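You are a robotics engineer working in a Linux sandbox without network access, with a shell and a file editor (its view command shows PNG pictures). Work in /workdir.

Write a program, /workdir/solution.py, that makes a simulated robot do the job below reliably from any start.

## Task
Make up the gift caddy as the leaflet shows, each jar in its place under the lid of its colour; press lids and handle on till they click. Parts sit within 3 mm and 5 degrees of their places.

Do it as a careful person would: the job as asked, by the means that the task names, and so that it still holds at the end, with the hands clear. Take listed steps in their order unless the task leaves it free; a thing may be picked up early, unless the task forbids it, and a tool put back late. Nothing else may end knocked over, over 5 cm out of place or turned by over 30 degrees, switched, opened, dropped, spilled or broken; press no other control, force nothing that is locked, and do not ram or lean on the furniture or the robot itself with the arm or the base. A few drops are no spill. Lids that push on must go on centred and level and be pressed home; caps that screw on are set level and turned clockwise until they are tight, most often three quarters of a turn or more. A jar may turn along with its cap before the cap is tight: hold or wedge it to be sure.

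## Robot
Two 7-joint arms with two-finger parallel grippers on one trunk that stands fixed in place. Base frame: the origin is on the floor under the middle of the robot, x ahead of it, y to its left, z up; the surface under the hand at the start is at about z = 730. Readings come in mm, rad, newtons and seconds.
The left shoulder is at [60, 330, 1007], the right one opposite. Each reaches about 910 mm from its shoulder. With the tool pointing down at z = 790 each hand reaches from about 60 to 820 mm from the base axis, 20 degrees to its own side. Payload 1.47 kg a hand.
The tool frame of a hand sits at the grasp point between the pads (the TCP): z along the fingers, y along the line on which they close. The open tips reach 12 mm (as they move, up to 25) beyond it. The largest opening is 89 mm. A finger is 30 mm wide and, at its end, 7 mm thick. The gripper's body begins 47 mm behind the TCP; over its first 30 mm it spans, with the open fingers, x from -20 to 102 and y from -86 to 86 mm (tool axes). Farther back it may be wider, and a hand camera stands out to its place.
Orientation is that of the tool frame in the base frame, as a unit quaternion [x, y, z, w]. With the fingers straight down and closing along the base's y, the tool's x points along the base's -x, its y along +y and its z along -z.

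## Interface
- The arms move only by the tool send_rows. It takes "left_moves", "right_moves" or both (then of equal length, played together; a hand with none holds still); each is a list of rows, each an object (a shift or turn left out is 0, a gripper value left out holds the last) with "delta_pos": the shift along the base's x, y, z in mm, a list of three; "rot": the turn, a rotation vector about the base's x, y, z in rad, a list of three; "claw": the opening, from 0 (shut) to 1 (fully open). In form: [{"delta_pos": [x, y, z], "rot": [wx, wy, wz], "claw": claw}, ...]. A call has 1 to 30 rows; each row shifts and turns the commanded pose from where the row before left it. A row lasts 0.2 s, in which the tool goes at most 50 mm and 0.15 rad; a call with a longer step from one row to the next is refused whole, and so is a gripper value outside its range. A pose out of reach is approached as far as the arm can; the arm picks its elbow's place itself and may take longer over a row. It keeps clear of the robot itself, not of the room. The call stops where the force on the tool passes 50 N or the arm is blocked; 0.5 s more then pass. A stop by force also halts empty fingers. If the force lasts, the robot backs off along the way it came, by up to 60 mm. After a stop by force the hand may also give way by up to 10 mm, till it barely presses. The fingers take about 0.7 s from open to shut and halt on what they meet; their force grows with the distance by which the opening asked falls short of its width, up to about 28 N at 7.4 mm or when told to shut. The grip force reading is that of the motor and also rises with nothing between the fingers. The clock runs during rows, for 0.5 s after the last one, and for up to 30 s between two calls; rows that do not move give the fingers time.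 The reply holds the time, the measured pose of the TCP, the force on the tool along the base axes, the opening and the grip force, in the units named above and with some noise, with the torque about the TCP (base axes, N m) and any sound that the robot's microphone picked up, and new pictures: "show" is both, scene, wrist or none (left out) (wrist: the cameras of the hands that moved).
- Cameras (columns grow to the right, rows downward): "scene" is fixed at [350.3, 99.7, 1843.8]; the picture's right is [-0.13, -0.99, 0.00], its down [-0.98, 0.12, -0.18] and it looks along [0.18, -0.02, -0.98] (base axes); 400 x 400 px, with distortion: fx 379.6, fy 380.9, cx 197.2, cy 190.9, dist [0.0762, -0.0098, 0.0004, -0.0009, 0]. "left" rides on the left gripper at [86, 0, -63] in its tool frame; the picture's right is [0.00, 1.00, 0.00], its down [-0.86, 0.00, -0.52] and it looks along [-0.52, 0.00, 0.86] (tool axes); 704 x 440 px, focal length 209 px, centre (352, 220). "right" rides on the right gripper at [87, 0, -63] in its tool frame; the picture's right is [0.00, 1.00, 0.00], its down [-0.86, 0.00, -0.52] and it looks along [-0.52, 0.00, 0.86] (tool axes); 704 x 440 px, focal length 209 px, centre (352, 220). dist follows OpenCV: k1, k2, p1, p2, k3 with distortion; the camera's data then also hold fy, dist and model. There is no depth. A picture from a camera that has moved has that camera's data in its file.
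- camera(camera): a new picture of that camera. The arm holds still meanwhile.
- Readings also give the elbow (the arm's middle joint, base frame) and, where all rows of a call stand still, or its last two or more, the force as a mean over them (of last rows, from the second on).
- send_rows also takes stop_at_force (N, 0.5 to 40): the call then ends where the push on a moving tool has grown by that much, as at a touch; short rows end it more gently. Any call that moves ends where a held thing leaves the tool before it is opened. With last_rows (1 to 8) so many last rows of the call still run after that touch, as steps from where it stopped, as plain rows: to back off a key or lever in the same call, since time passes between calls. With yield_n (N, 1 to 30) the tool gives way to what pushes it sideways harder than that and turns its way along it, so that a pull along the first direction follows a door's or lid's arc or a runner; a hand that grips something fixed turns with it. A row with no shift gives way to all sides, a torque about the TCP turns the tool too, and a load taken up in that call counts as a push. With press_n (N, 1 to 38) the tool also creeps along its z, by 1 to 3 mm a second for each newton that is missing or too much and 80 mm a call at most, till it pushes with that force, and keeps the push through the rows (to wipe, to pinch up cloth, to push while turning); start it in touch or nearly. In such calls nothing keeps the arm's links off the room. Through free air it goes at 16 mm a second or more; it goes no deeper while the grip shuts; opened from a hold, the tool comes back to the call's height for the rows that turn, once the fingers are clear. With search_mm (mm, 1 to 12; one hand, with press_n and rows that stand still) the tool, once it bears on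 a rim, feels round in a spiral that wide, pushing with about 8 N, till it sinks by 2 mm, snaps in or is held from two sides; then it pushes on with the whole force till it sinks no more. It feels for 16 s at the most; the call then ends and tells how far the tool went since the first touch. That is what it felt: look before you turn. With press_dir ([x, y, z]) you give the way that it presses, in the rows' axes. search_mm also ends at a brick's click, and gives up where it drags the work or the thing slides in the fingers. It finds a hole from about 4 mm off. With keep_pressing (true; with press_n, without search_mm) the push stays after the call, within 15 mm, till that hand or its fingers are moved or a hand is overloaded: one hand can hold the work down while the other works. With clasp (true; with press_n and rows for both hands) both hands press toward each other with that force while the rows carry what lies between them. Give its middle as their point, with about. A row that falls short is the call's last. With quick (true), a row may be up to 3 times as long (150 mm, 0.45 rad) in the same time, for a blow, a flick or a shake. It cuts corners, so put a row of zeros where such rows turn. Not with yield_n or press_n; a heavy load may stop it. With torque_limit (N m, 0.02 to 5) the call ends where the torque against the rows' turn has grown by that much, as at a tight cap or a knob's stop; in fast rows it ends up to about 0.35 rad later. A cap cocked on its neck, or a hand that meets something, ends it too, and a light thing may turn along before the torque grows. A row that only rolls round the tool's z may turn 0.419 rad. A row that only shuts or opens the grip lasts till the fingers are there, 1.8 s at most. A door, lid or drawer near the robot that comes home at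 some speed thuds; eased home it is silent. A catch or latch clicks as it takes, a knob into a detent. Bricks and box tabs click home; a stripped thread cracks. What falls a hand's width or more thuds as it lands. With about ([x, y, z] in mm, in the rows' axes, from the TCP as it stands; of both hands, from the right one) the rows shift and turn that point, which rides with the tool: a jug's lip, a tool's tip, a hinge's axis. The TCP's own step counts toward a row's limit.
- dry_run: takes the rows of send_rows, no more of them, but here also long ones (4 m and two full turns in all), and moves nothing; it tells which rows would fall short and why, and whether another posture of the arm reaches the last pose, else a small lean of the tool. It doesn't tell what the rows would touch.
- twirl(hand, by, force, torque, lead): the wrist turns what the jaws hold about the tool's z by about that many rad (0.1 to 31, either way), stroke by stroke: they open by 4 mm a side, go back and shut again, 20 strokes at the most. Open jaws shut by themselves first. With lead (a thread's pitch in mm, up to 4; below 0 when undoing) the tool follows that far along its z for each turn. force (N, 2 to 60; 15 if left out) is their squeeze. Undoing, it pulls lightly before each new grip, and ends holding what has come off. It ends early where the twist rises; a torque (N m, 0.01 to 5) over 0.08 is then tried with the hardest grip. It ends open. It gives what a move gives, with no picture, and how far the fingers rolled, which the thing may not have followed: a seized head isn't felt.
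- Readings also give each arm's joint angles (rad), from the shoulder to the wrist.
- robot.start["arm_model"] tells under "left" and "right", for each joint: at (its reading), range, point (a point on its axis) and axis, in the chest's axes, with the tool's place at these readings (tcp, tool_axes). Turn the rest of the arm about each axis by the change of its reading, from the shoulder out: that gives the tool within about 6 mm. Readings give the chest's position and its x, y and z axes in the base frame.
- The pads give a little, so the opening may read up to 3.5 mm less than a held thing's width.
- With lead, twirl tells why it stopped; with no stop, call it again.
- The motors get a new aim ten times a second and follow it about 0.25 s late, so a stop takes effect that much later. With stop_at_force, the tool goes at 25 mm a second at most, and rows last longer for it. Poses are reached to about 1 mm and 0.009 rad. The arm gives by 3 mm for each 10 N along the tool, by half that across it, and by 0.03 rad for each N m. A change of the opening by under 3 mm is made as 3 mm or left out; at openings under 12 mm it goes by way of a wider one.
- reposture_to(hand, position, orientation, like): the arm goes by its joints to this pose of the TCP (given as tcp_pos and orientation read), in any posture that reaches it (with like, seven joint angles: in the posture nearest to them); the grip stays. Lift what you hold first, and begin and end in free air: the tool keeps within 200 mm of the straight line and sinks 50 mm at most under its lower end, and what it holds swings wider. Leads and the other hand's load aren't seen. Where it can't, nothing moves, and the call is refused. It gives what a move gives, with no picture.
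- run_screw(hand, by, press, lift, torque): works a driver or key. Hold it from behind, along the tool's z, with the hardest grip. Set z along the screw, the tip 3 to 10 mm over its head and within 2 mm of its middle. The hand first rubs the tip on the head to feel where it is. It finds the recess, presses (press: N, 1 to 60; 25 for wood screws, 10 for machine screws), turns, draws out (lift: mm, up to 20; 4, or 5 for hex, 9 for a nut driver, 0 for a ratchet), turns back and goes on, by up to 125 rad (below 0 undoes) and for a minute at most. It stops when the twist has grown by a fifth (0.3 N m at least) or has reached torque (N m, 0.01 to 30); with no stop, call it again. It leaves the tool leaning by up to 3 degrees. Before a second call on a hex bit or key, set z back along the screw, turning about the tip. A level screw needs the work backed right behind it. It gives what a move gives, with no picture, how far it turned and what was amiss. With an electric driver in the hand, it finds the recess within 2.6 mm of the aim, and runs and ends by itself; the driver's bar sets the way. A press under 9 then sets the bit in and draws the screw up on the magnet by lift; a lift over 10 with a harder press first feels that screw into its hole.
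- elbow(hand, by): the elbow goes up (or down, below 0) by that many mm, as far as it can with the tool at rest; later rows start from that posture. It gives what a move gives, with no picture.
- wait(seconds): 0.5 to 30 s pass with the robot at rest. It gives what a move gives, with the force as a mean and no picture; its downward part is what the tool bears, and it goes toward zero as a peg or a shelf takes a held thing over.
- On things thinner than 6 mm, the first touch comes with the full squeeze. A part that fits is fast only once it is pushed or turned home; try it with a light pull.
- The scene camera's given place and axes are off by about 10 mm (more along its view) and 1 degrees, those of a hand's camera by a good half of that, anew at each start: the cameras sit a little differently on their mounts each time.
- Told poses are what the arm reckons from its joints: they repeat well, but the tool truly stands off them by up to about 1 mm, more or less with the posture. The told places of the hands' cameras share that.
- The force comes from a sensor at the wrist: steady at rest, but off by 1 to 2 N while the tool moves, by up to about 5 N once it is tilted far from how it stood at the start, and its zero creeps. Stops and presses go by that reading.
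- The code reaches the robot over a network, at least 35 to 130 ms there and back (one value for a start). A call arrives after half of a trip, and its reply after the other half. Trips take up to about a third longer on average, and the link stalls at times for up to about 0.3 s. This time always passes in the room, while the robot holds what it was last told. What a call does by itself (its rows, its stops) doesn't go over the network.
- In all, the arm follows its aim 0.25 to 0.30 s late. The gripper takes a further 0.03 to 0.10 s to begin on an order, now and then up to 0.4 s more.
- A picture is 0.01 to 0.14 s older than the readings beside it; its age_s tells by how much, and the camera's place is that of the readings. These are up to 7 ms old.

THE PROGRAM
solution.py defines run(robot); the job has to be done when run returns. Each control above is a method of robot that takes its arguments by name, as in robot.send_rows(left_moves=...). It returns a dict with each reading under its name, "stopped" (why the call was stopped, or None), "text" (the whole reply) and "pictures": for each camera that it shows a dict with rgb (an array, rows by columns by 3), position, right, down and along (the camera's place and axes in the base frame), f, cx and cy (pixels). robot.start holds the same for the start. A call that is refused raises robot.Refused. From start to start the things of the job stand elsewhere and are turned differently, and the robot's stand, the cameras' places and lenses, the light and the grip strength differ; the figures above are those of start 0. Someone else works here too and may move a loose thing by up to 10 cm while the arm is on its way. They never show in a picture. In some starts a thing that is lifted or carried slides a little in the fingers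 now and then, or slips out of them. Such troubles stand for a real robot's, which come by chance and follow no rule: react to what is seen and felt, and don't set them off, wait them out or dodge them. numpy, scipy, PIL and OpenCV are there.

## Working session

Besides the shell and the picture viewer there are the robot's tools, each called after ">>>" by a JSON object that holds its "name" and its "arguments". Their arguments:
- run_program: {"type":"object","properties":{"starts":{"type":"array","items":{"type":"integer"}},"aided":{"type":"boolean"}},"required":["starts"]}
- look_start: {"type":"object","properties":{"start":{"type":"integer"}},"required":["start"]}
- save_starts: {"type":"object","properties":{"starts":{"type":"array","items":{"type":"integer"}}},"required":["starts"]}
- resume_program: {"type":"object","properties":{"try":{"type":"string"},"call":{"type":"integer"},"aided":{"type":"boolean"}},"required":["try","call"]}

Start 0 reads:
t: 0.0
left_tcp_pos: [461.9, 204.0, 1061.7]
left_orientation: [0.0, 1.0, 0.0, 0.0]
left_force: [0.0, 0.0, 0.0]
left_wrist_torque: [0.0, 0.0, 0.0]
left_opening: 88.8
left_finger_force: 0.0
left_joint angles: [1.182, -0.284, -0.764, 1.974, -0.199, 1.381, -2.665]
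left_elbow: [75.9, 385.9, 1299.0]
right_tcp_pos: [574.3, -214.0, 975.8]
right_orientation: [0.0, 1.0, 0.001, 0.0]
right_force: [0.0, 0.0, 0.0]
right_wrist_torque: [0.0, 0.0, 0.0]
right_opening: 88.8
right_finger_force: 0.2
right_joint angles: [-0.913, 0.719, 1.499, 1.738, -0.73, 1.396, -2.426]
right_elbow: [221.1, -452.8, 1225.0]
chest position: [-0.0, 0.1, 1007.1]
chest axes: [[1.0, -0.0002, 0.0], [0.0002, 1.0, 0.0], [0.0, 0.0, 1.0]]
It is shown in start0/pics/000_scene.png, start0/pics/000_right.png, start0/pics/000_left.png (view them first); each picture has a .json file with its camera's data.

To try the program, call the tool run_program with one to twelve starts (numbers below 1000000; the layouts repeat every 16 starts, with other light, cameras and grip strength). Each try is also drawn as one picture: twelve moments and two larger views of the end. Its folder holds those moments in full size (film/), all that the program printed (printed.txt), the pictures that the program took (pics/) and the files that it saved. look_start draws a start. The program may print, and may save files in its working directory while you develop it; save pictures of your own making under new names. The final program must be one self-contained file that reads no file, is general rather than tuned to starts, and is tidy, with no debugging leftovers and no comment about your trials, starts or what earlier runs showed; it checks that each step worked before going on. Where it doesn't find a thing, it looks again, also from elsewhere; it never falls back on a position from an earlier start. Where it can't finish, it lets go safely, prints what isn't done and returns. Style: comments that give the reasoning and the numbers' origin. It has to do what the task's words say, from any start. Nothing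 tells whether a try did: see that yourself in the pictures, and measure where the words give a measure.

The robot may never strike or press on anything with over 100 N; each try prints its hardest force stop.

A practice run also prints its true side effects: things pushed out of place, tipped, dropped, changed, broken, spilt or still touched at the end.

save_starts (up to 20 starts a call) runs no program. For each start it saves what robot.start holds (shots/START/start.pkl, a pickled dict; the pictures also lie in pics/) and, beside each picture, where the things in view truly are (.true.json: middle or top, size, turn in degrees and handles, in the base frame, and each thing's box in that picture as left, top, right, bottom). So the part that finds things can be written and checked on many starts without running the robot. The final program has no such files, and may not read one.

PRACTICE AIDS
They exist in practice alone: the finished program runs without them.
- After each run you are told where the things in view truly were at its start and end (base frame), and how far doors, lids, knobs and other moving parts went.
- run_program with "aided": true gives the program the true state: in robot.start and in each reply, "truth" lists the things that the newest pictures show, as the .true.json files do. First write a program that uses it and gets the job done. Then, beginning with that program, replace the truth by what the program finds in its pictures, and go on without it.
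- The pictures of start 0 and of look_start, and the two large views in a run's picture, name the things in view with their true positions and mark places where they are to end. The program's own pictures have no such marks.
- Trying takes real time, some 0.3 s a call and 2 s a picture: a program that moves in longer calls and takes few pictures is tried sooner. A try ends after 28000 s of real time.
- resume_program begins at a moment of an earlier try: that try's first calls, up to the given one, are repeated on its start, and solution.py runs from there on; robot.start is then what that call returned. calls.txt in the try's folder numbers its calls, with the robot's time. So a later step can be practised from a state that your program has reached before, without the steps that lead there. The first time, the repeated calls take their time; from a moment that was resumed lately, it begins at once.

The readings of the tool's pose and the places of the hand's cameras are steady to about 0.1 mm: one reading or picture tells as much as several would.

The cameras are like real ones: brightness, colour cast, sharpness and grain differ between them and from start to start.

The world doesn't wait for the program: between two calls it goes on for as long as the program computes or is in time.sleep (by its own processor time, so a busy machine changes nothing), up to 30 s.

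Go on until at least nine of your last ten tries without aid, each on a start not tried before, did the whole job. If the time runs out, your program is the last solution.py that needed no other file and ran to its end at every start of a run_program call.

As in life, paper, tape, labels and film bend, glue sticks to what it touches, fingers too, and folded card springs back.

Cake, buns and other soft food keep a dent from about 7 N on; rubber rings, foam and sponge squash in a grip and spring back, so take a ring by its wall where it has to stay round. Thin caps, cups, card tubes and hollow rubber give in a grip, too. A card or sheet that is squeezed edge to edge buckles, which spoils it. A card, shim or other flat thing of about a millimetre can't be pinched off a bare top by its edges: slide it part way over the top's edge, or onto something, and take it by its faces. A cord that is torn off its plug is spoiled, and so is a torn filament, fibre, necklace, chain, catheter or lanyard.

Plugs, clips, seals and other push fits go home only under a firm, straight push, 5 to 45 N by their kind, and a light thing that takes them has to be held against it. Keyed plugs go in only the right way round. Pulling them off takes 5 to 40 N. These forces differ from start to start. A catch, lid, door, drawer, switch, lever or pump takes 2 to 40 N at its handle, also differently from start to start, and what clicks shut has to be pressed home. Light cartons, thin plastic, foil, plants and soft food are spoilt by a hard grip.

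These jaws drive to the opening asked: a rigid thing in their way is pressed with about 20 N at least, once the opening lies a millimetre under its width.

```bash
cd /workdir; ls -laR . | head -50; cat start0/pics/*.json; nproc; free -g; python3 -c "import cv2, numpy, scipy; print(cv2.__version__, numpy.__version__, scipy.__version__)"
```

```text
.:
total 16
drwxr-xr-x  4 agent agent 4096 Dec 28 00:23 .
drwxr-xr-x 22 root  root  4096 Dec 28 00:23 ..
drwxr-xr-x  2 agent agent 4096 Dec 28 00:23 pics
drwxr-xr-x  3 agent agent 4096 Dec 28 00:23 start0

./pics:
total 8
drwxr-xr-x 2 agent agent 4096 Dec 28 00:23 .
drwxr-xr-x 4 agent agent 4096 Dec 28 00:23 ..

./start0:
total 12
drwxr-xr-x 3 agent agent 4096 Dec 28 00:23 .
drwxr-xr-x 4 agent agent 4096 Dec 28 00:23 ..
drwxr-xr-x 2 agent agent 4096 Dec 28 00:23 pics

./start0/pics:
total 1232
drwxr-xr-x 2 agent agent   4096 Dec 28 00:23 .
drwxr-xr-x 3 agent agent   4096 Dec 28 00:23 ..
-rw-r--r-- 1 agent agent    195 Jan  1  1970 000_left.json
-rw-r--r-- 1 agent agent 489590 Jan  1  1970 000_left.png
-rw-r--r-- 1 agent agent    195 Jan  1  1970 000_right.json
-rw-r--r-- 1 agent agent 488383 Jan  1  1970 000_right.png
-rw-r--r-- 1 agent agent    275 Jan  1  1970 000_scene.json
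-rw-r--r-- 1 agent agent 257885 Jan  1  1970 000_scene.png
{"position": [375.9, 203.8, 1125.6], "right": [0.0003, 1.0, -0.0002], "down": [0.8564, -0.0001, 0.5163], "along": [0.5163, -0.0004, -0.8564], "f": 209.1, "cx": 352.0, "cy": 220.0, "age_s": 0.024}{"position": [487.6, -214.6, 1040.0], "right": [-0.0004, 1.0, 0.0007], "down": [0.8561, -0.0001, 0.5168], "along": [0.5168, 0.0008, -0.8561], "f": 209.1, "cx": 352.0, "cy": 220.0, "age_s": 0.033}{"position": [350.3, 99.7, 1843.8], "right": [-0.1268, -0.9919, 0.0], "down": [-0.9753, 0.1247, -0.1823], "along": [0.1808, -0.0231, -0.9832], "f": 379.6, "cx": 197.2, "cy": 190.9, "fy": 380.9, "dist": [0.0762, -0.0098, 0.0004, -0.0009, 0], "model": "radial", "age_s": 0.022}2
               total        used        free      shared  buff/cache   available
Mem:               3           0           3           0           0           3
Swap:              0           0           0
4.12.0 2.3.5 1.16.1
```

View /workdir/start0/pics/000_scene.png

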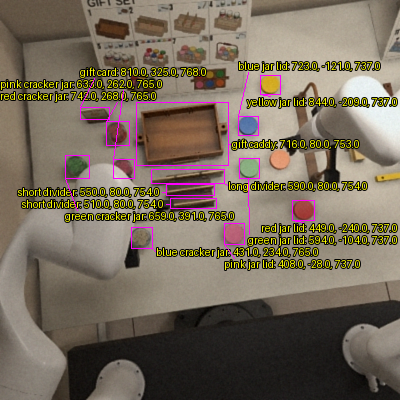

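View /workdir/start0/pics/000_right.png

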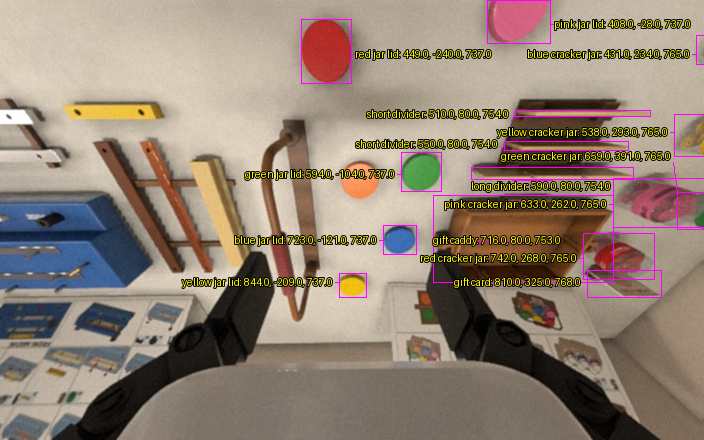

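View /workdir/start0/pics/000_left.png

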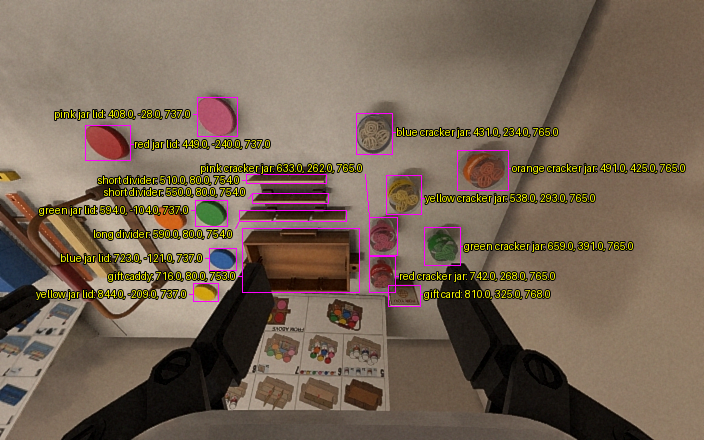

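>>> {"name": "save_starts", "arguments": {"starts": [0,1,2,3,4,5,6,7,8,9,10,11,12,13,14,15]}}

```text
shots/0: start.pkl, pics/000_scene.true.json, pics/000_right.true.json, pics/000_left.true.json
shots/1: start.pkl, pics/000_scene.true.json, pics/000_right.true.json, pics/000_left.true.json
shots/2: start.pkl, pics/000_scene.true.json, pics/000_right.true.json, pics/000_left.true.json
shots/3: start.pkl, pics/000_scene.true.json, pics/000_right.true.json, pics/000_left.true.json
shots/4: start.pkl, pics/000_scene.true.json, pics/000_right.true.json, pics/000_left.true.json
shots/5: start.pkl, pics/000_scene.true.json, pics/000_right.true.json, pics/000_left.true.json
shots/6: start.pkl, pics/000_scene.true.json, pics/000_right.true.json, pics/000_left.true.json
shots/7: start.pkl, pics/000_scene.true.json, pics/000_right.true.json, pics/000_left.true.json
shots/8: start.pkl, pics/000_scene.true.json, pics/000_right.true.json, pics/000_left.true.json
shots/9: start.pkl, pics/000_scene.true.json, pics/000_right.true.json, pics/000_left.true.json
shots/10: start.pkl, pics/000_scene.true.json, pics/000_right.true.json, pics/000_left.true.json
shots/11: start.pkl, pics/000_scene.true.json, pics/000_right.true.json, pics/000_left.true.json
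shots/12: start.pkl, pics/000_scene.true.json, pics/000_right.true.json, pics/000_left.true.json
shots/13: start.pkl, pics/000_scene.true.json, pics/000_right.true.json, pics/000_left.true.json
shots/14: start.pkl, pics/000_scene.true.json, pics/000_right.true.json, pics/000_left.true.json
shots/15: start.pkl, pics/000_scene.true.json, pics/000_right.true.json, pics/000_left.true.json
```

```bash
cd /workdir; ls -la shots/0 shots/0/pics; cat shots/0/pics/000_scene.true.json; echo; cat shots/0/pics/000_left.true.json; echo;  cat shots/0/pics/000_right.true.json; python3 -c "
import pickle
d=pickle.load(open('shots/0/start.pkl','rb'))
for k,v in d.items():
    if k=='pictures':
        for c,p in v.items():
            print(c,{a:(b.shape if hasattr(b,'shape') else b) for a,b in p.items()})
    else: print(k,v)
"
```

```text
shots/0:
total 2304
drwxr-xr-x  3 agent agent    4096 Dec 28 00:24 .
drwxr-xr-x 18 agent agent    4096 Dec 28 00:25 ..
drwxr-xr-x  2 agent agent    4096 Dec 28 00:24 pics
-rw-r--r--  1 agent agent 2343329 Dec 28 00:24 start.pkl

shots/0/pics:
total 1240
drwxr-xr-x 2 agent agent   4096 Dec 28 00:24 .
drwxr-xr-x 3 agent agent   4096 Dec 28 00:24 ..
-rw-r--r-- 1 agent agent    195 Jan  1  1970 000_left.json
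-rw-r--r-- 1 agent agent 492794 Jan  1  1970 000_left.png
-rw-r--r-- 1 agent agent   2790 Jan  1  1970 000_left.true.json
-rw-r--r-- 1 agent agent    195 Jan  1  1970 000_right.json
-rw-r--r-- 1 agent agent 488648 Jan  1  1970 000_right.png
-rw-r--r-- 1 agent agent   2756 Jan  1  1970 000_right.true.json
-rw-r--r-- 1 agent agent    275 Jan  1  1970 000_scene.json
-rw-r--r-- 1 agent agent 247510 Jan  1  1970 000_scene.png
-rw-r--r-- 1 agent agent   2729 Jan  1  1970 000_scene.true.json
{"time_s": 0.0, "things": [{"name": "gift caddy", "centre": [716.0, 80.0, 753.0], "size": [268.0, 160.0, 46.0], "yaw": -90.0, "tilt": 0, "foot_top_z": [730.0, 776.0], "box": [136, 102, 228, 165]}, {"name": "long divider", "centre": [590.0, 80.0, 754.0], "size": [210.0, 4.0, 40.0], "yaw": -90.0, "tilt": 0, "foot_top_z": [734.0, 774.0], "box": [151, 169, 224, 183]}, {"name": "short divider", "centre": [510.0, 80.0, 754.0], "size": [138.0, 4.0, 40.0], "yaw": -90.0, "tilt": 0, "foot_top_z": [734.0, 774.0], "box": [170, 198, 216, 208]}, {"name": "short divider", "centre": [550.0, 80.0, 754.0], "size": [138.0, 4.0, 40.0], "yaw": -90.0, "tilt": 0, "foot_top_z": [734.0, 774.0], "box": [166, 184, 214, 195]}, {"name": "red cracker jar", "centre": [742.0, 268.0, 765.0], "size": [54.0, 54.0, 70.0], "yaw": 173.0, "tilt": 0, "foot_top_z": [730.0, 800.0], "box": [106, 121, 129, 145]}, {"name": "yellow cracker jar", "centre": [538.0, 293.0, 765.0], "size": [54.0, 54.0, 70.0], "yaw": -156.0, "tilt": 0, "foot_top_z": [730.0, 800.0]}, {"name": "green cracker jar", "centre": [659.0, 391.0, 765.0], "size": [54.0, 54.0, 70.0], "yaw": 43.0, "tilt": 0, "foot_top_z": [730.0, 800.0], "box": [65, 155, 89, 178]}, {"name": "pink cracker jar", "centre": [633.0, 262.0, 765.0], "size": [54.0, 54.0, 70.0], "yaw": 178.0, "tilt":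 0, "foot_top_z": [730.0, 800.0], "box": [113, 159, 134, 178]}, {"name": "blue cracker jar", "centre": [431.0, 234.0, 765.0], "size": [54.0, 54.0, 70.0], "yaw": -166.0, "tilt": 0, "foot_top_z": [730.0, 800.0], "box": [131, 227, 152, 248]}, {"name": "orange cracker jar", "centre": [491.0, 425.0, 765.0], "size": [54.0, 54.0, 70.0], "yaw": -156.0, "tilt": 0, "foot_top_z": [730.0, 800.0]}, {"name": "gift card", "centre": [810.0, 325.0, 768.0], "size": [70.0, 3.0, 68.0], "yaw": -90.0, "tilt": 0, "foot_top_z": [734.0, 802.0], "box": [80, 107, 109, 119]}, {"name": "red jar lid", "centre": [449.0, -240.0, 737.0], "size": [58.0, 58.0, 14.0], "yaw": -152.0, "tilt": 0, "foot_top_z": [730.0, 744.0], "box": [292, 200, 314, 220]}, {"name": "yellow jar lid", "centre": [844.0, -209.0, 737.0], "size": [58.0, 58.0, 14.0], "yaw": 31.0, "tilt": 0, "foot_top_z": [730.0, 744.0], "box": [260, 75, 280, 94]}, {"name": "green jar lid", "centre": [594.0, -104.0, 737.0], "size": [58.0, 58.0, 14.0], "yaw": -96.0, "tilt": 0, "foot_top_z": [730.0, 744.0], "box": [239, 158, 259, 178]}, {"name": "pink jar lid", "centre": [408.0, -28.0, 737.0], "size": [58.0, 58.0, 14.0], "yaw": 45.0, "tilt": 0, "foot_top_z": [730.0, 744.0], "box": [224, 223, 244, 244]}, {"name": "blue jar lid", "centre": [723.0, -121.0, 737.0], "size": [58.0, 58.0, 14.0], "yaw": -73.0, "tilt": 0, "foot_top_z": [730.0, 744.0], "box": [238, 116, 258, 135]}]}
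{"time_s": 0.0, "things": [{"name": "gift caddy", "centre": [716.0, 80.0, 753.0], "size": [268.0, 160.0, 46.0], "yaw": -90.0, "tilt": 0, "foot_top_z": [730.0, 776.0], "box": [242, 228, 359, 292]}, {"name": "long divider", "centre": [590.0, 80.0, 754.0], "size": [210.0, 4.0, 40.0], "yaw": -90.0, "tilt": 0, "foot_top_z": [734.0, 774.0], "box": [239, 210, 346, 221]}, {"name": "short divider", "centre": [510.0, 80.0, 754.0], "size": [138.0, 4.0, 40.0], "yaw": -90.0, "tilt": 0, "foot_top_z": [734.0, 774.0], "box": [246, 174, 326, 183]}, {"name": "short divider", "centre": [550.0, 80.0, 754.0], "size": [138.0, 4.0, 40.0], "yaw": -90.0, "tilt": 0, "foot_top_z": [734.0, 774.0], "box": [252, 193, 328, 203]}, {"name": "red cracker jar", "centre": [742.0, 268.0, 765.0], "size": [54.0, 54.0, 70.0], "yaw": 173.0, "tilt": 0, "foot_top_z": [730.0, 800.0], "box": [369, 256, 395, 292]}, {"name": "yellow cracker jar", "centre": [538.0, 293.0, 765.0], "size": [54.0, 54.0, 70.0], "yaw": -156.0, "tilt": 0, "foot_top_z": [730.0, 800.0], "box": [386, 175, 421, 214]}, {"name": "green cracker jar", "centre": [659.0, 391.0, 765.0], "size": [54.0, 54.0, 70.0], "yaw": 43.0, "tilt": 0, "foot_top_z": [730.0, 800.0], "box": [424, 227, 460, 265]}, {"name": "pink cracker jar", "centre": [633.0, 262.0, 765.0], "size": [54.0, 54.0, 70.0], "yaw": 178.0, "tilt": 0, "foot_top_z": [730.0, 800.0], "box": [369, 217, 397, 255]}, {"name": "blue cracker jar", "centre": [431.0, 234.0, 765.0], "size": [54.0, 54.0, 70.0], "yaw": -166.0, "tilt": 0, "foot_top_z": [730.0, 800.0], "box": [356, 113, 392, 154]}, {"name": "orange cracker jar", "centre": [491.0, 425.0, 765.0], "size": [54.0, 54.0, 70.0], "yaw": -156.0, "tilt": 0, "foot_top_z": [730.0, 800.0], "box": [457, 150, 508, 190]}, {"name": "gift card", "centre": [810.0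, 325.0, 768.0], "size": [70.0, 3.0, 68.0], "yaw": -90.0, "tilt": 0, "foot_top_z": [734.0, 802.0], "box": [388, 285, 420, 306]}, {"name": "red jar lid", "centre": [449.0, -240.0, 737.0], "size": [58.0, 58.0, 14.0], "yaw": -152.0, "tilt": 0, "foot_top_z": [730.0, 744.0], "box": [85, 125, 130, 160]}, {"name": "yellow jar lid", "centre": [844.0, -209.0, 737.0], "size": [58.0, 58.0, 14.0], "yaw": 31.0, "tilt": 0, "foot_top_z": [730.0, 744.0], "box": [193, 283, 218, 301]}, {"name": "green jar lid", "centre": [594.0, -104.0, 737.0], "size": [58.0, 58.0, 14.0], "yaw": -96.0, "tilt": 0, "foot_top_z": [730.0, 744.0], "box": [195, 200, 227, 226]}, {"name": "pink jar lid", "centre": [408.0, -28.0, 737.0], "size": [58.0, 58.0, 14.0], "yaw": 45.0, "tilt": 0, "foot_top_z": [730.0, 744.0], "box": [197, 97, 237, 136]}, {"name": "blue jar lid", "centre": [723.0, -121.0, 737.0], "size": [58.0, 58.0, 14.0], "yaw": -73.0, "tilt": 0, "foot_top_z": [730.0, 744.0], "box": [209, 248, 236, 270]}]}
{"time_s": 0.0, "things": [{"name": "gift caddy", "centre": [716.0, 80.0, 753.0], "size": [268.0, 160.0, 46.0], "yaw": -90.0, "tilt": 0, "foot_top_z": [730.0, 776.0], "box": [433, 195, 613, 282]}, {"name": "long divider", "centre": [590.0, 80.0, 754.0], "size": [210.0, 4.0, 40.0], "yaw": -90.0, "tilt": 0, "foot_top_z": [734.0, 774.0], "box": [471, 167, 633, 179]}, {"name": "short divider", "centre": [510.0, 80.0, 754.0], "size": [138.0, 4.0, 40.0], "yaw": -90.0, "tilt": 0, "foot_top_z": [734.0, 774.0], "box": [515, 110, 650, 116]}, {"name": "short divider", "centre": [550.0, 80.0, 754.0], "size": [138.0, 4.0, 40.0], "yaw": -90.0, "tilt": 0, "foot_top_z": [734.0, 774.0], "box": [504, 141, 628, 150]}, {"name": "red cracker jar", "centre": [742.0, 268.0, 765.0], "size": [54.0, 54.0, 70.0], "yaw": 173.0, "tilt":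 0, "foot_top_z": [730.0, 800.0], "box": [583, 233, 654, 279]}, {"name": "yellow cracker jar", "centre": [538.0, 293.0, 765.0], "size": [54.0, 54.0, 70.0], "yaw": -156.0, "tilt": 0, "foot_top_z": [730.0, 800.0], "box": [674, 114, 704, 156]}, {"name": "green cracker jar", "centre": [659.0, 391.0, 765.0], "size": [54.0, 54.0, 70.0], "yaw": 43.0, "tilt": 0, "foot_top_z": [730.0, 800.0], "box": [677, 192, 704, 229]}, {"name": "pink cracker jar", "centre": [633.0, 262.0, 765.0], "size": [54.0, 54.0, 70.0], "yaw": 178.0, "tilt": 0, "foot_top_z": [730.0, 800.0], "box": [613, 178, 704, 227]}, {"name": "blue cracker jar", "centre": [431.0, 234.0, 765.0], "size": [54.0, 54.0, 70.0], "yaw": -166.0, "tilt": 0, "foot_top_z": [730.0, 800.0], "box": [696, 35, 704, 64]}, {"name": "orange cracker jar", "centre": [491.0, 425.0, 765.0], "size": [54.0, 54.0, 70.0], "yaw": -156.0, "tilt": 0, "foot_top_z": [730.0, 800.0]}, {"name": "gift card", "centre": [810.0, 325.0, 768.0], "size": [70.0, 3.0, 68.0], "yaw": -90.0, "tilt": 0, "foot_top_z": [734.0, 802.0], "box": [587, 270, 661, 297]}, {"name": "red jar lid", "centre": [449.0, -240.0, 737.0], "size": [58.0, 58.0, 14.0], "yaw": -152.0, "tilt": 0, "foot_top_z": [730.0, 744.0], "box": [301, 19, 351, 83]}, {"name": "yellow jar lid", "centre": [844.0, -209.0, 737.0], "size": [58.0, 58.0, 14.0], "yaw": 31.0, "tilt": 0, "foot_top_z": [730.0, 744.0], "box": [339, 273, 366, 297]}, {"name": "green jar lid", "centre": [594.0, -104.0, 737.0], "size": [58.0, 58.0, 14.0], "yaw": -96.0, "tilt": 0, "foot_top_z": [730.0, 744.0], "box": [401, 152, 441, 191]}, {"name": "pink jar lid", "centre": [408.0, -28.0, 737.0], "size": [58.0, 58.0, 14.0], "yaw": 45.0, "tilt": 0, "foot_top_z": [730.0, 744.0], "box": [487, 0, 550, 43]}, {"name": "blue jar lid", "centre": [723.0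, -121.0, 737.0], "size": [58.0, 58.0, 14.0], "yaw": -73.0, "tilt": 0, "foot_top_z": [730.0, 744.0], "box": [383, 225, 416, 254]}]}stopped None
text t: 0.0
left_tcp_pos: [461.9, 204.0, 1061.7]
left_orientation: [0.0, 1.0, 0.0, 0.0]
left_force: [0.0, 0.0, 0.0]
left_wrist_torque: [0.0, 0.0, 0.0]
left_opening: 88.8
left_finger_force: 0.0
left_joint angles: [1.182, -0.284, -0.764, 1.974, -0.199, 1.381, -2.665]
left_elbow: [75.9, 385.9, 1299.0]
right_tcp_pos: [574.3, -214.0, 975.8]
right_orientation: [0.0, 1.0, 0.001, 0.0]
right_force: [0.0, 0.0, 0.0]
right_wrist_torque: [0.0, 0.0, 0.0]
right_opening: 88.8
right_finger_force: 0.2
right_joint angles: [-0.913, 0.719, 1.499, 1.738, -0.73, 1.396, -2.426]
right_elbow: [221.1, -452.8, 1225.0]
chest position: [-0.0, 0.1, 1007.1]
chest axes: [[1.0, -0.0002, 0.0], [0.0002, 1.0, 0.0], [0.0, 0.0, 1.0]]
t 0.0
left_tcp_pos [461.9, 204.0, 1061.7]
left_orientation [0.0, 1.0, 0.0, 0.0]
left_force [0.0, 0.0, 0.0]
left_wrist_torque [0.0, 0.0, 0.0]
left_opening 88.8
left_finger_force 0.0
left_joint angles [1.182, -0.284, -0.764, 1.974, -0.199, 1.381, -2.665]
left_elbow [75.9, 385.9, 1299.0]
right_tcp_pos [574.3, -214.0, 975.8]
right_orientation [0.0, 1.0, 0.001, 0.0]
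right_force [0.0, 0.0, 0.0]
right_wrist_torque [0.0, 0.0, 0.0]
right_opening 88.8
right_finger_force 0.2
right_joint angles [-0.913, 0.719, 1.499, 1.738, -0.73, 1.396, -2.426]
right_elbow [221.1, -452.8, 1225.0]
chest position [-0.0, 0.1, 1007.1]
chest axes [[1.0, -0.0002, 0.0], [0.0002, 1.0, 0.0], [0.0, 0.0, 1.0]]
scene {'position': (3,), 'right': (3,), 'down': (3,), 'along': (3,), 'f': 379.6, 'cx': 197.2, 'cy': 190.9, 'fy': 380.9, 'dist': (5,), 'model': 'radial', 'age_s': 0.022, 'rgb': (400, 400, 3)}
right {'position': (3,), 'right': (3,), 'down': (3,), 'along': (3,), 'f': 209.1, 'cx': 352.0, 'cy': 220.0, 'age_s': 0.033, 'rgb': (440, 704, 3)}
left {'position': (3,), 'right': (3,), 'down': (3,), 'along': (3,), 'f': 209.1, 'cx': 352.0, 'cy': 220.0, 'age_s': 0.024, 'rgb': (440, 704, 3)}
arm_model {'left': {'at': [1.18194, -0.28501, -0.76411, 1.97397, -0.19914, 1.38021, -2.66494], 'range': [[-3.05433, 3.05433], [-2.02458, 2.05949], [-3.05433, 3.05433], [-0.05236, 3.15905], [-3.05433, 3.05433], [-1.65806, 3.10669], [-3.05433, 3.05433]], 'point': [[60.0, 330.0, 0.0], [60.0, 330.0, 0.0], [28.8, 406.2, 281.2], [76.2, 386.3, 291.8], [394.8, 239.0, 301.4], [394.8, 239.0, 301.4], [462.3, 204.1, 204.4]], 'axis': [[0.0, 0.0, -1.0], [0.9254, 0.3791, 0.0], [0.1066, -0.2602, -0.9597], [0.4165, 0.8881, -0.1945], [-0.8723, 0.4507, 0.1898], [0.459, 0.8885, -0.0003], [0.0005, 0.0, 1.0]], 'slides': [False, False, False, False, False, False, False], 'tcp': [462.2, 204.1, 54.6], 'tool_axes': [[-1.0, 0.0002, 0.0005], [0.0002, 1.0, 0.0], [-0.0005, 0.0, -1.0]]}, 'right': {'at': [-0.91281, 0.71908, 1.49889, 1.73922, -0.72937, 1.39661, -2.42636], 'range': [[-3.05433, 3.05433], [-2.02458, 2.05949], [-3.05433, 3.05433], [-0.05236, 3.15905], [-3.05433, 3.05433], [-1.65806, 3.10669], [-3.05433, 3.05433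]], 'point': [[60.0, -330.0, 0.0], [60.0, -330.0, 0.0], [178.0, -482.7, 220.5], [221.2, -452.9, 218.0], [517.2, -264.0, 215.7], [517.2, -264.0, 215.7], [574.5, -214.0, 118.7]], 'axis': [[0.0, 0.0, 1.0], [0.7913, 0.6115, 0.0], [0.4028, -0.5212, 0.7524], [-0.402, 0.6378, 0.657], [0.7432, 0.6464, -0.1728], [-0.6562, 0.7546, 0.0009], [-0.0002, 0.001, -1.0]], 'slides': [False, False, False, False, False, False, False], 'tcp': [574.5, -213.9, -31.1], 'tool_axes': [[-1.0, -0.0005, 0.0002], [-0.0005, 1.0, 0.001], [-0.0002, 0.001, -1.0]]}}
```

```bash
cd /workdir; mkdir -p v; python3 -c "
from PIL import Image
im=Image.open('shots/0/pics/000_scene.png').resize((1400,1400),Image.LANCZOS); im.save('v/s0.png')
ims=[Image.open(f'shots/{i}/pics/000_scene.png') for i in range(16)]
for k in range(2):
  M=Image.new('RGB',(1600,800))
  for i in range(8): M.paste(ims[k*8+i],((i%4)*400,(i//4)*400))
  M.save(f'v/all{k}.png')
"
```

```text
(no output)
```

View /workdir/v/s0.png

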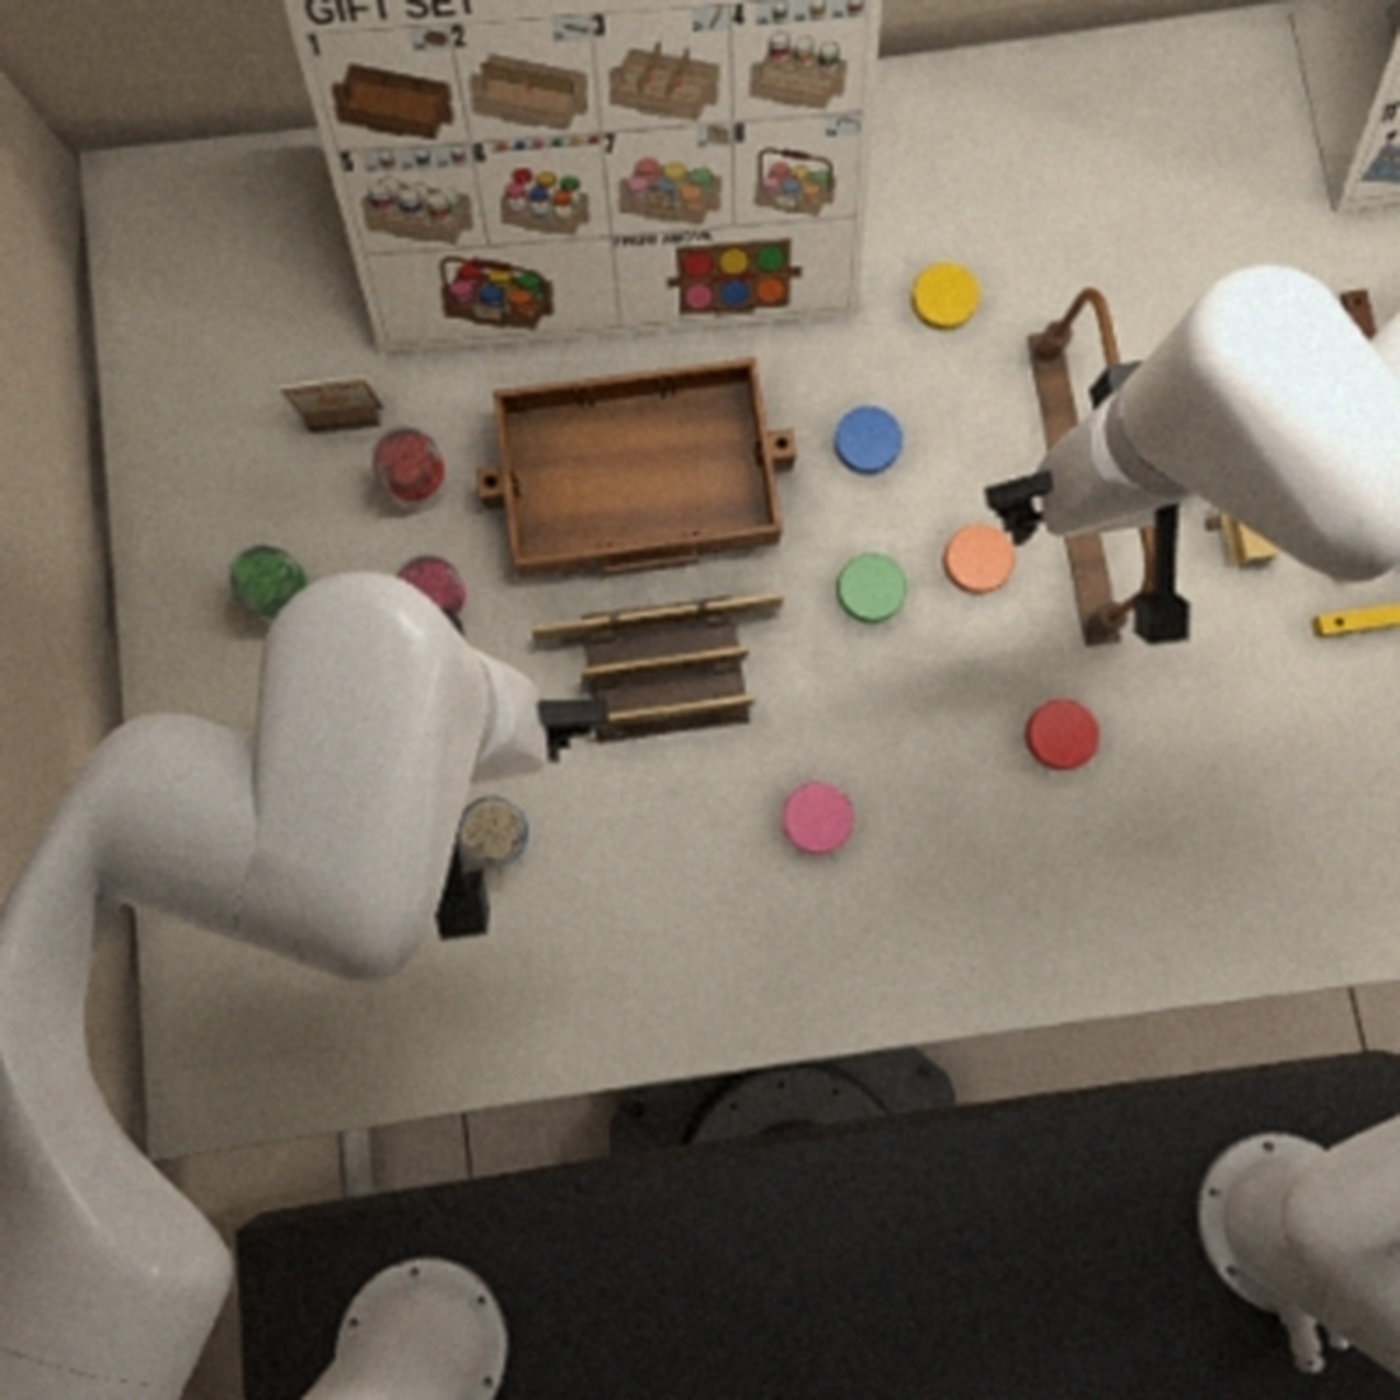

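View /workdir/v/all0.png

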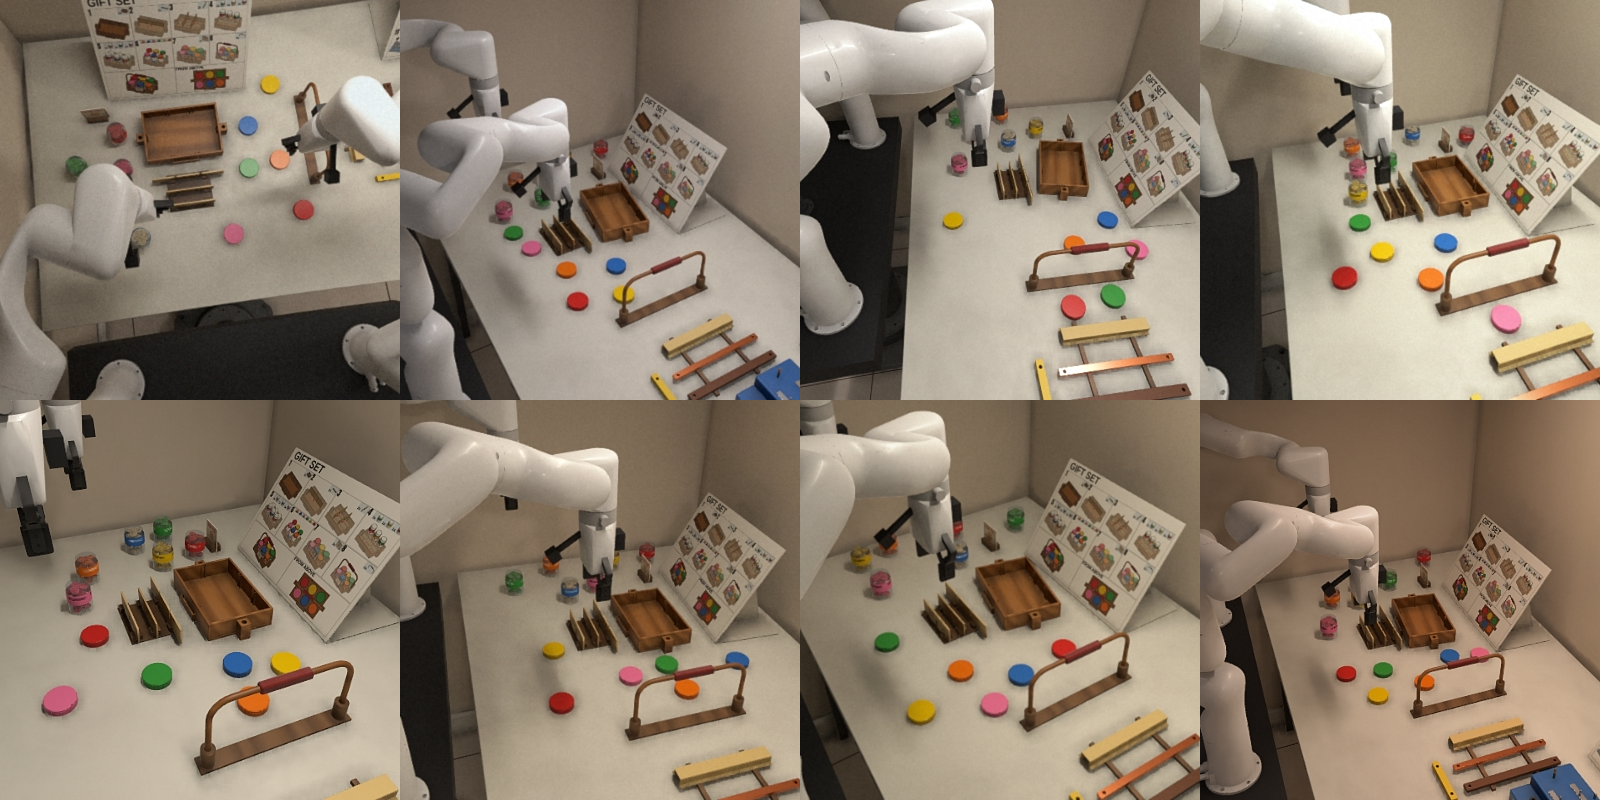

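View /workdir/v/all1.png

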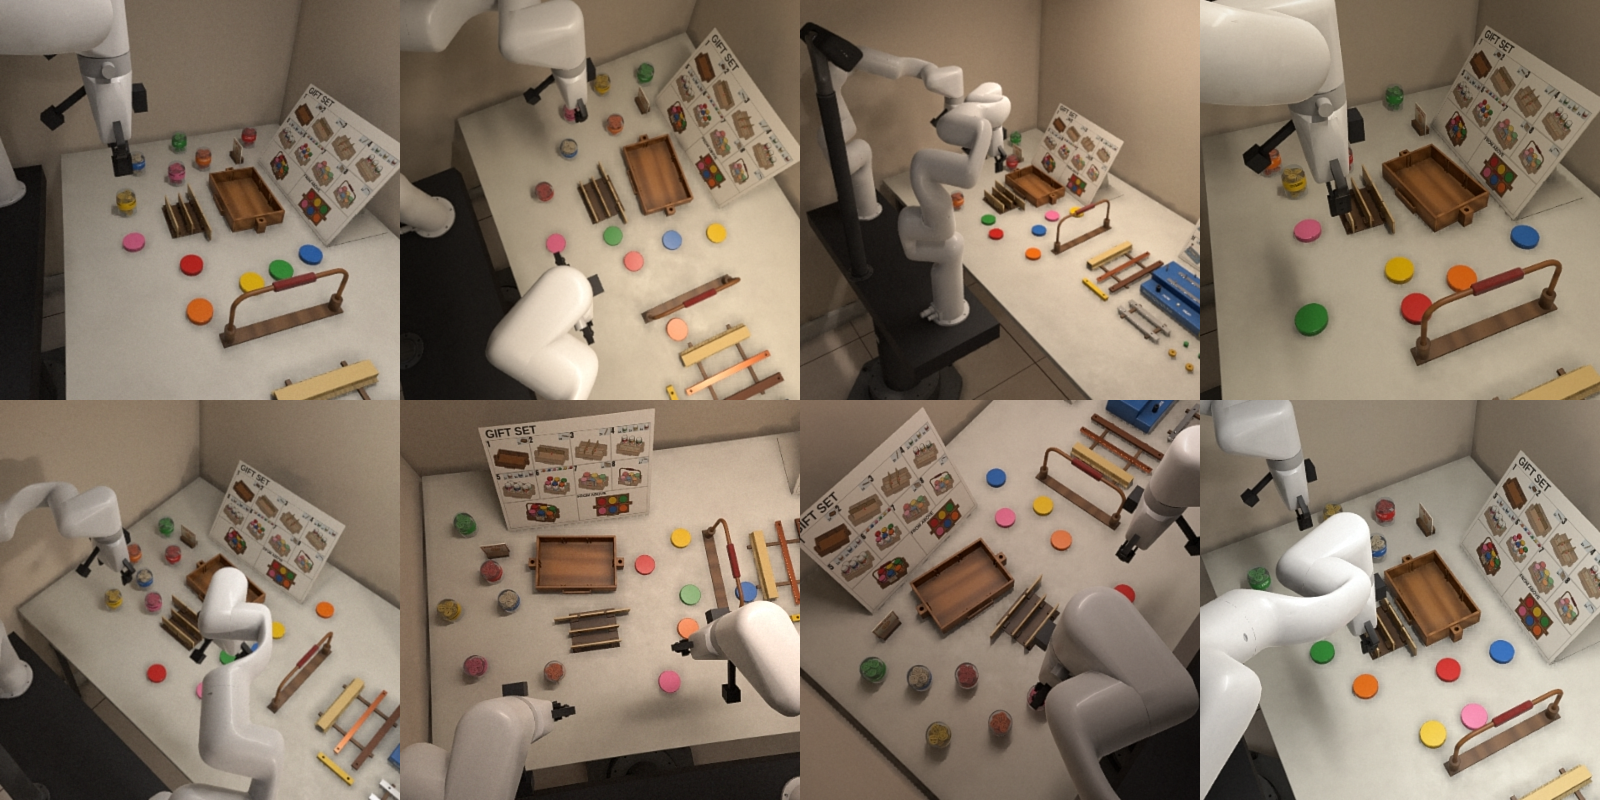

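```bash
cd /workdir; cat > tr.py <<'E'
import json,pickle,glob
def truth(s):
    T={}
    for c in ('scene','left','right'):
        for t in json.load(open(f'shots/{s}/pics/000_{c}.true.json'))['things']:
            T[(t['name'],tuple(t['centre']))]=t
    return list(T.values())
if __name__=='__main__':
  for s in range(16):
    d=pickle.load(open(f'shots/{s}/start.pkl','rb'))
    print('---',s,d['left_tcp_pos'],d['right_tcp_pos'],d['left_orientation'],d['right_orientation'],d['chest position'], d['pictures']['scene']['position'],d['pictures']['left']['f'],d['pictures']['right']['f'],d['pictures']['left'].get('dist'))
    print('; '.join(f"{t['name'].replace(' cracker','').replace(' jar lid','L').replace(' jar','J')} {int(t['centre'][0])},{int(t['centre'][1])},{int(t['centre'][2])}" + (f" y{t['yaw']}" if 'jar' not in t['name'] else '') for t in truth(s)))
E
python3 tr.py
```

```text
--- 0 [461.9, 204.0, 1061.7] [574.3, -214.0, 975.8] [0.0, 1.0, 0.0, 0.0] [0.0, 1.0, 0.001, 0.0] [-0.0, 0.1, 1007.1] [ 350.3   99.7 1843.8] 209.1 209.1 None
gift caddy 716,80,753 y-90.0; long divider 590,80,754 y-90.0; short divider 510,80,754 y-90.0; short divider 550,80,754 y-90.0; redJ 742,268,765; yellowJ 538,293,765; greenJ 659,391,765; pinkJ 633,262,765; blueJ 431,234,765; orangeJ 491,425,765; gift card 810,325,768 y-90.0; redL 449,-240,737; yellowL 844,-209,737; greenL 594,-104,737; pinkL 408,-28,737; blueL 723,-121,737
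--- 1 [407.9, 218.7, 1066.2] [453.6, -91.0, 1003.4] [0.001, 1.0, 0.0, 0.0] [0.0, 1.0, -0.001, 0.001] [-0.1, -0.1, 1007.2] [-8.0000e-01 -1.1106e+03  1.8397e+03] 209.1 209.1 None
gift caddy 732,98,753 y-100.0; long divider 590,80,754 y-90.0; short divider 510,80,754 y-90.0; short divider 550,80,754 y-90.0; redJ 879,427,765; yellowJ 732,437,765; greenJ 565,259,765; pinkJ 427,251,765; blueJ 623,368,765; orangeJ 523,385,765; gift card 810,325,768 y-90.0; redL 464,-176,737; yellowL 583,-216,737; greenL 423,170,737; pinkL 442,78,737; blueL 622,-111,737
--- 2 [417.0, 200.5, 1044.7] [423.1, -187.2, 1072.0] [0.0, 1.0, 0.0, 0.0] [0.0, 1.0, -0.001, 0.0] [0.2, -0.1, 1006.9] [ 385.  -757.6 1513.5] 209.1 209.1 None
gift caddy 728,65,753 y77.0; long divider 590,30,754 y-90.0; short divider 510,30,754 y-90.0; short divider 550,30,754 y-90.0; redJ 443,281,765; yellowJ 681,279,765; greenJ 388,385,765; pinkJ 383,114,765; blueJ 567,217,765; orangeJ 567,388,765; gift card 810,275,768 y-90.0; redL 620,-411,737; yellowL 348,-103,737; greenL 724,-396,737; pinkL 840,-275,737; blueL 801,-164,737
--- 3 [463.4, 295.1, 1015.7] [454.3, -89.8, 978.8] [0.0, 1.0, 0.0, 0.0] [0.001, 1.0, -0.001, -0.001] [-0.0, -0.1, 1007.1] [ 310.2 -712.5 1377. ] 209.1 209.1 None
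gift caddy 713,96,753 y-91.0; long divider 590,80,754 y-90.0; short divider 510,80,754 y-90.0; short divider 550,80,754 y-90.0; redJ 891,326,765; yellowJ 447,117,765; greenJ 578,252,765; pinkJ 475,241,765; blueJ 713,400,765; orangeJ 486,381,765; gift card 810,325,768 y-90.0; redL 353,-148,737; yellowL 455,-99,737; greenL 428,24,737; pinkL 640,-353,737; blueL 614,-119,737
--- 4 [467.2, 258.6, 990.9] [366.5, -138.6, 1077.2] [0.0, 1.0, 0.0, 0.0] [0.0, 1.0, 0.0, 0.0] [-0.1, -0.0, 1007.0] [ 388.9 -694.1 1347.7] 209.1 209.1 None
gift caddy 720,28,753 y-90.0; long divider 590,30,754 y-90.0; short divider 510,30,754 y-90.0; short divider 550,30,754 y-90.0; redJ 747,245,765; yellowJ 650,224,765; greenJ 694,361,765; pinkJ 420,126,765; blueJ 603,333,765; orangeJ 457,234,765; gift card 810,275,768 y-90.0; redL 429,14,737; yellowL 760,-206,737; greenL 516,-142,737; pinkL 341,-133,737; blueL 672,-172,737
--- 5 [378.5, 266.6, 1070.6] [503.8, -108.8, 1004.4] [0.0, 1.0, 0.0, 0.0] [0.0, 1.0, 0.0, 0.0] [-0.3, -0.0, 1006.7] [ 232.3 -971.5 1539.7] 209.1 209.1 None
gift caddy 716,76,753 y-89.0; long divider 590,80,754 y-90.0; short divider 510,80,754 y-90.0; short divider 550,80,754 y-90.0; redJ 858,431,765; yellowJ 725,421,765; greenJ 386,355,765; pinkJ 629,298,765; blueJ 539,262,765; orangeJ 520,437,765; gift card 810,325,768 y-90.0; redL 408,-163,737; yellowL 433,27,737; greenL 694,-107,737; pinkL 592,-122,737; blueL 874,-142,737
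--- 6 [373.6, 273.3, 1079.6] [457.2, -71.3, 1035.8] [0.0, 1.0, 0.0, 0.0] [0.0, 1.0, 0.0, 0.0] [-0.2, 0.0, 1007.1] [  94.7 -877.3 1637.9] 209.1 209.1 None
gift caddy 735,73,753 y-101.0; long divider 590,80,754 y-90.0; short divider 510,80,754 y-90.0; short divider 550,80,754 y-90.0; redJ 744,431,765; yellowJ 444,419,765; greenJ 928,368,765; pinkJ 446,277,765; blueJ 685,289,765; orangeJ 538,451,765; gift card 810,325,768 y-90.0; redL 723,-157,737; yellowL 359,-149,737; greenL 381,89,737; pinkL 499,-214,737; blueL 593,-172,737
--- 7 [434.1, 310.9, 994.4] [441.9, -135.1, 985.0] [0.0, 1.0, 0.0, 0.0] [0.0, 1.0, 0.0, 0.0] [0.0, -0.0, 1007.1] [  101.2 -1271.9  1780.2] 209.1 209.1 None
gift caddy 700,83,753 y-96.0; long divider 590,80,754 y-90.0; short divider 510,80,754 y-90.0; short divider 550,80,754 y-90.0; redJ 864,458,765; yellowJ 541,260,765; greenJ 680,339,765; pinkJ 400,126,765; blueJ 571,351,765; orangeJ 454,290,765; gift card 810,325,768 y-90.0; redL 399,-79,737; yellowL 457,-198,737; greenL 505,-98,737; pinkL 806,-129,737; blueL 716,-106,737
--- 8 [376.9, 269.4, 1071.5] [382.9, -83.1, 1078.7] [0.002, 1.0, 0.001, 0.001] [0.002, 1.0, 0.0, 0.0] [-0.1, -0.1, 1007.1] [ 355.5 -624.7 1427.4] 209.1 209.1 None
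gift caddy 734,100,753 y-92.0; long divider 590,80,754 y-90.0; short divider 510,80,754 y-90.0; short divider 550,80,754 y-90.0; redJ 889,402,765; yellowJ 399,158,765; greenJ 631,436,765; pinkJ 572,254,765; blueJ 461,344,765; orangeJ 680,310,765; gift card 810,325,768 y-90.0; redL 517,-90,737; yellowL 636,-184,737; greenL 721,-169,737; pinkL 395,27,737; blueL 817,-145,737
--- 9 [553.5, 356.2, 1041.0] [385.4, -70.4, 1070.2] [-0.001, 1.0, 0.0, 0.001] [0.0, 1.0, 0.0, 0.001] [-0.0, -0.0, 1006.8] [ 414.3  -94.7 1829.9] 209.1 209.1 None
gift caddy 737,179,753 y-97.0; long divider 590,180,754 y-90.0; short divider 510,180,754 y-90.0; short divider 550,180,754 y-90.0; redJ 397,261,765; yellowJ 710,534,765; greenJ 859,512,765; pinkJ 577,481,765; blueJ 520,363,765; orangeJ 689,382,765; gift card 810,425,768 y-90.0; redL 563,-35,737; yellowL 827,-58,737; greenL 537,58,737; pinkL 370,106,737; blueL 695,-24,737
--- 10 [458.7, 272.4, 987.9] [378.8, -100.5, 1068.9] [0.0, 1.0, -0.001, -0.001] [0.0, 1.0, 0.0, 0.0] [0.2, -0.1, 1007.1] [ -535.1 -1447.4  2047.5] 209.1 209.1 None
gift caddy 716,80,753 y-90.0; long divider 590,80,754 y-90.0; short divider 510,80,754 y-90.0; short divider 550,80,754 y-90.0; redJ 738,269,765; yellowJ 705,433,765; greenJ 882,439,765; pinkJ 548,372,765; blueJ 451,433,765; orangeJ 382,155,765; gift card 810,325,768 y-90.0; redL 407,-86,737; yellowL 753,-155,737; greenL 434,6,737; pinkL 655,-119,737; blueL 555,-162,737
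--- 11 [424.5, 322.1, 1048.4] [458.9, -57.4, 985.2] [-0.001, 1.0, 0.0, -0.001] [-0.001, 1.0, 0.0, 0.001] [-0.0, -0.0, 1007.1] [ 380.4 -541.1 1424.1] 209.1 209.1 None
gift caddy 725,120,753 y-80.0; long divider 590,130,754 y-90.0; short divider 510,130,754 y-90.0; short divider 550,130,754 y-90.0; redJ 553,287,765; yellowJ 423,244,765; greenJ 787,517,765; pinkJ 604,466,765; blueJ 562,382,765; orangeJ 382,350,765; gift card 810,375,768 y-90.0; redL 561,-161,737; yellowL 564,-70,737; greenL 378,-108,737; pinkL 419,106,737; blueL 843,-91,737
--- 12 [412.9, 209.4, 1052.8] [428.4, -175.1, 1073.1] [0.0, 1.0, 0.0, 0.0] [0.0, 1.0, 0.0, 0.001] [-0.1, 0.0, 1007.0] [ -81.3 -597.5 2245.3] 209.1 209.1 None
gift caddy 733,85,753 y-96.0; long divider 590,80,754 y-90.0; short divider 510,80,754 y-90.0; short divider 550,80,754 y-90.0; redJ 712,303,765; yellowJ 450,312,765; greenJ 784,411,765; pinkJ 530,210,765; blueJ 574,298,765; orangeJ 621,405,765; gift card 810,325,768 y-90.0; redL 372,31,737; yellowL 737,-133,737; greenL 563,-89,737; pinkL 433,-116,737; blueL 645,-146,737
--- 13 [374.4, 272.5, 1084.1] [454.7, -88.0, 1015.4] [0.002, 1.0, -0.002, 0.0] [0.0, 1.0, -0.001, 0.001] [-0.0, -0.2, 1007.1] [ 417.1  152.3 1798. ] 209.1 209.1 None
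gift caddy 738,155,753 y-97.0; long divider 590,130,754 y-90.0; short divider 510,130,754 y-90.0; short divider 550,130,754 y-90.0; redJ 746,390,765; yellowJ 653,508,765; greenJ 893,452,765; pinkJ 495,448,765; blueJ 658,350,765; orangeJ 452,248,765; gift card 810,375,768 y-90.0; redL 717,-40,737; yellowL 783,-158,737; greenL 612,-153,737; pinkL 386,-52,737; blueL 600,-311,737
--- 14 [412.3, 210.1, 1084.0] [447.2, -119.1, 998.6] [0.0, 1.0, 0.0, 0.0] [0.0, 1.0, 0.0, 0.0] [0.2, 0.1, 1007.1] [ 419.9  378.2 1750. ] 209.1 209.1 None
gift caddy 733,122,753 y-105.0; long divider 590,80,754 y-90.0; short divider 510,80,754 y-90.0; short divider 550,80,754 y-90.0; redJ 573,292,765; yellowJ 536,431,765; greenJ 754,421,765; pinkJ 411,224,765; blueJ 656,367,765; orangeJ 445,325,765; gift card 810,325,768 y-90.0; redL 396,-126,737; yellowL 721,-210,737; greenL 426,43,737; pinkL 781,-112,737; blueL 885,-198,737
--- 15 [464.2, 264.4, 978.9] [452.4, -98.2, 998.5] [0.0, 1.0, 0.001, -0.001] [0.0, 1.0, 0.0, 0.0] [-0.0, 0.0, 1007.0] [ 267.9 -650.7 1895.2] 209.1 209.1 None
gift caddy 697,50,753 y-90.0; long divider 590,30,754 y-90.0; short divider 510,30,754 y-90.0; short divider 550,30,754 y-90.0; redJ 725,356,765; yellowJ 590,410,765; greenJ 333,291,765; pinkJ 397,136,765; blueJ 645,248,765; orangeJ 491,215,765; gift card 810,275,768 y-90.0; redL 639,-143,737; yellowL 532,-262,737; greenL 397,38,737; pinkL 631,-269,737; blueL 775,-161,737
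```

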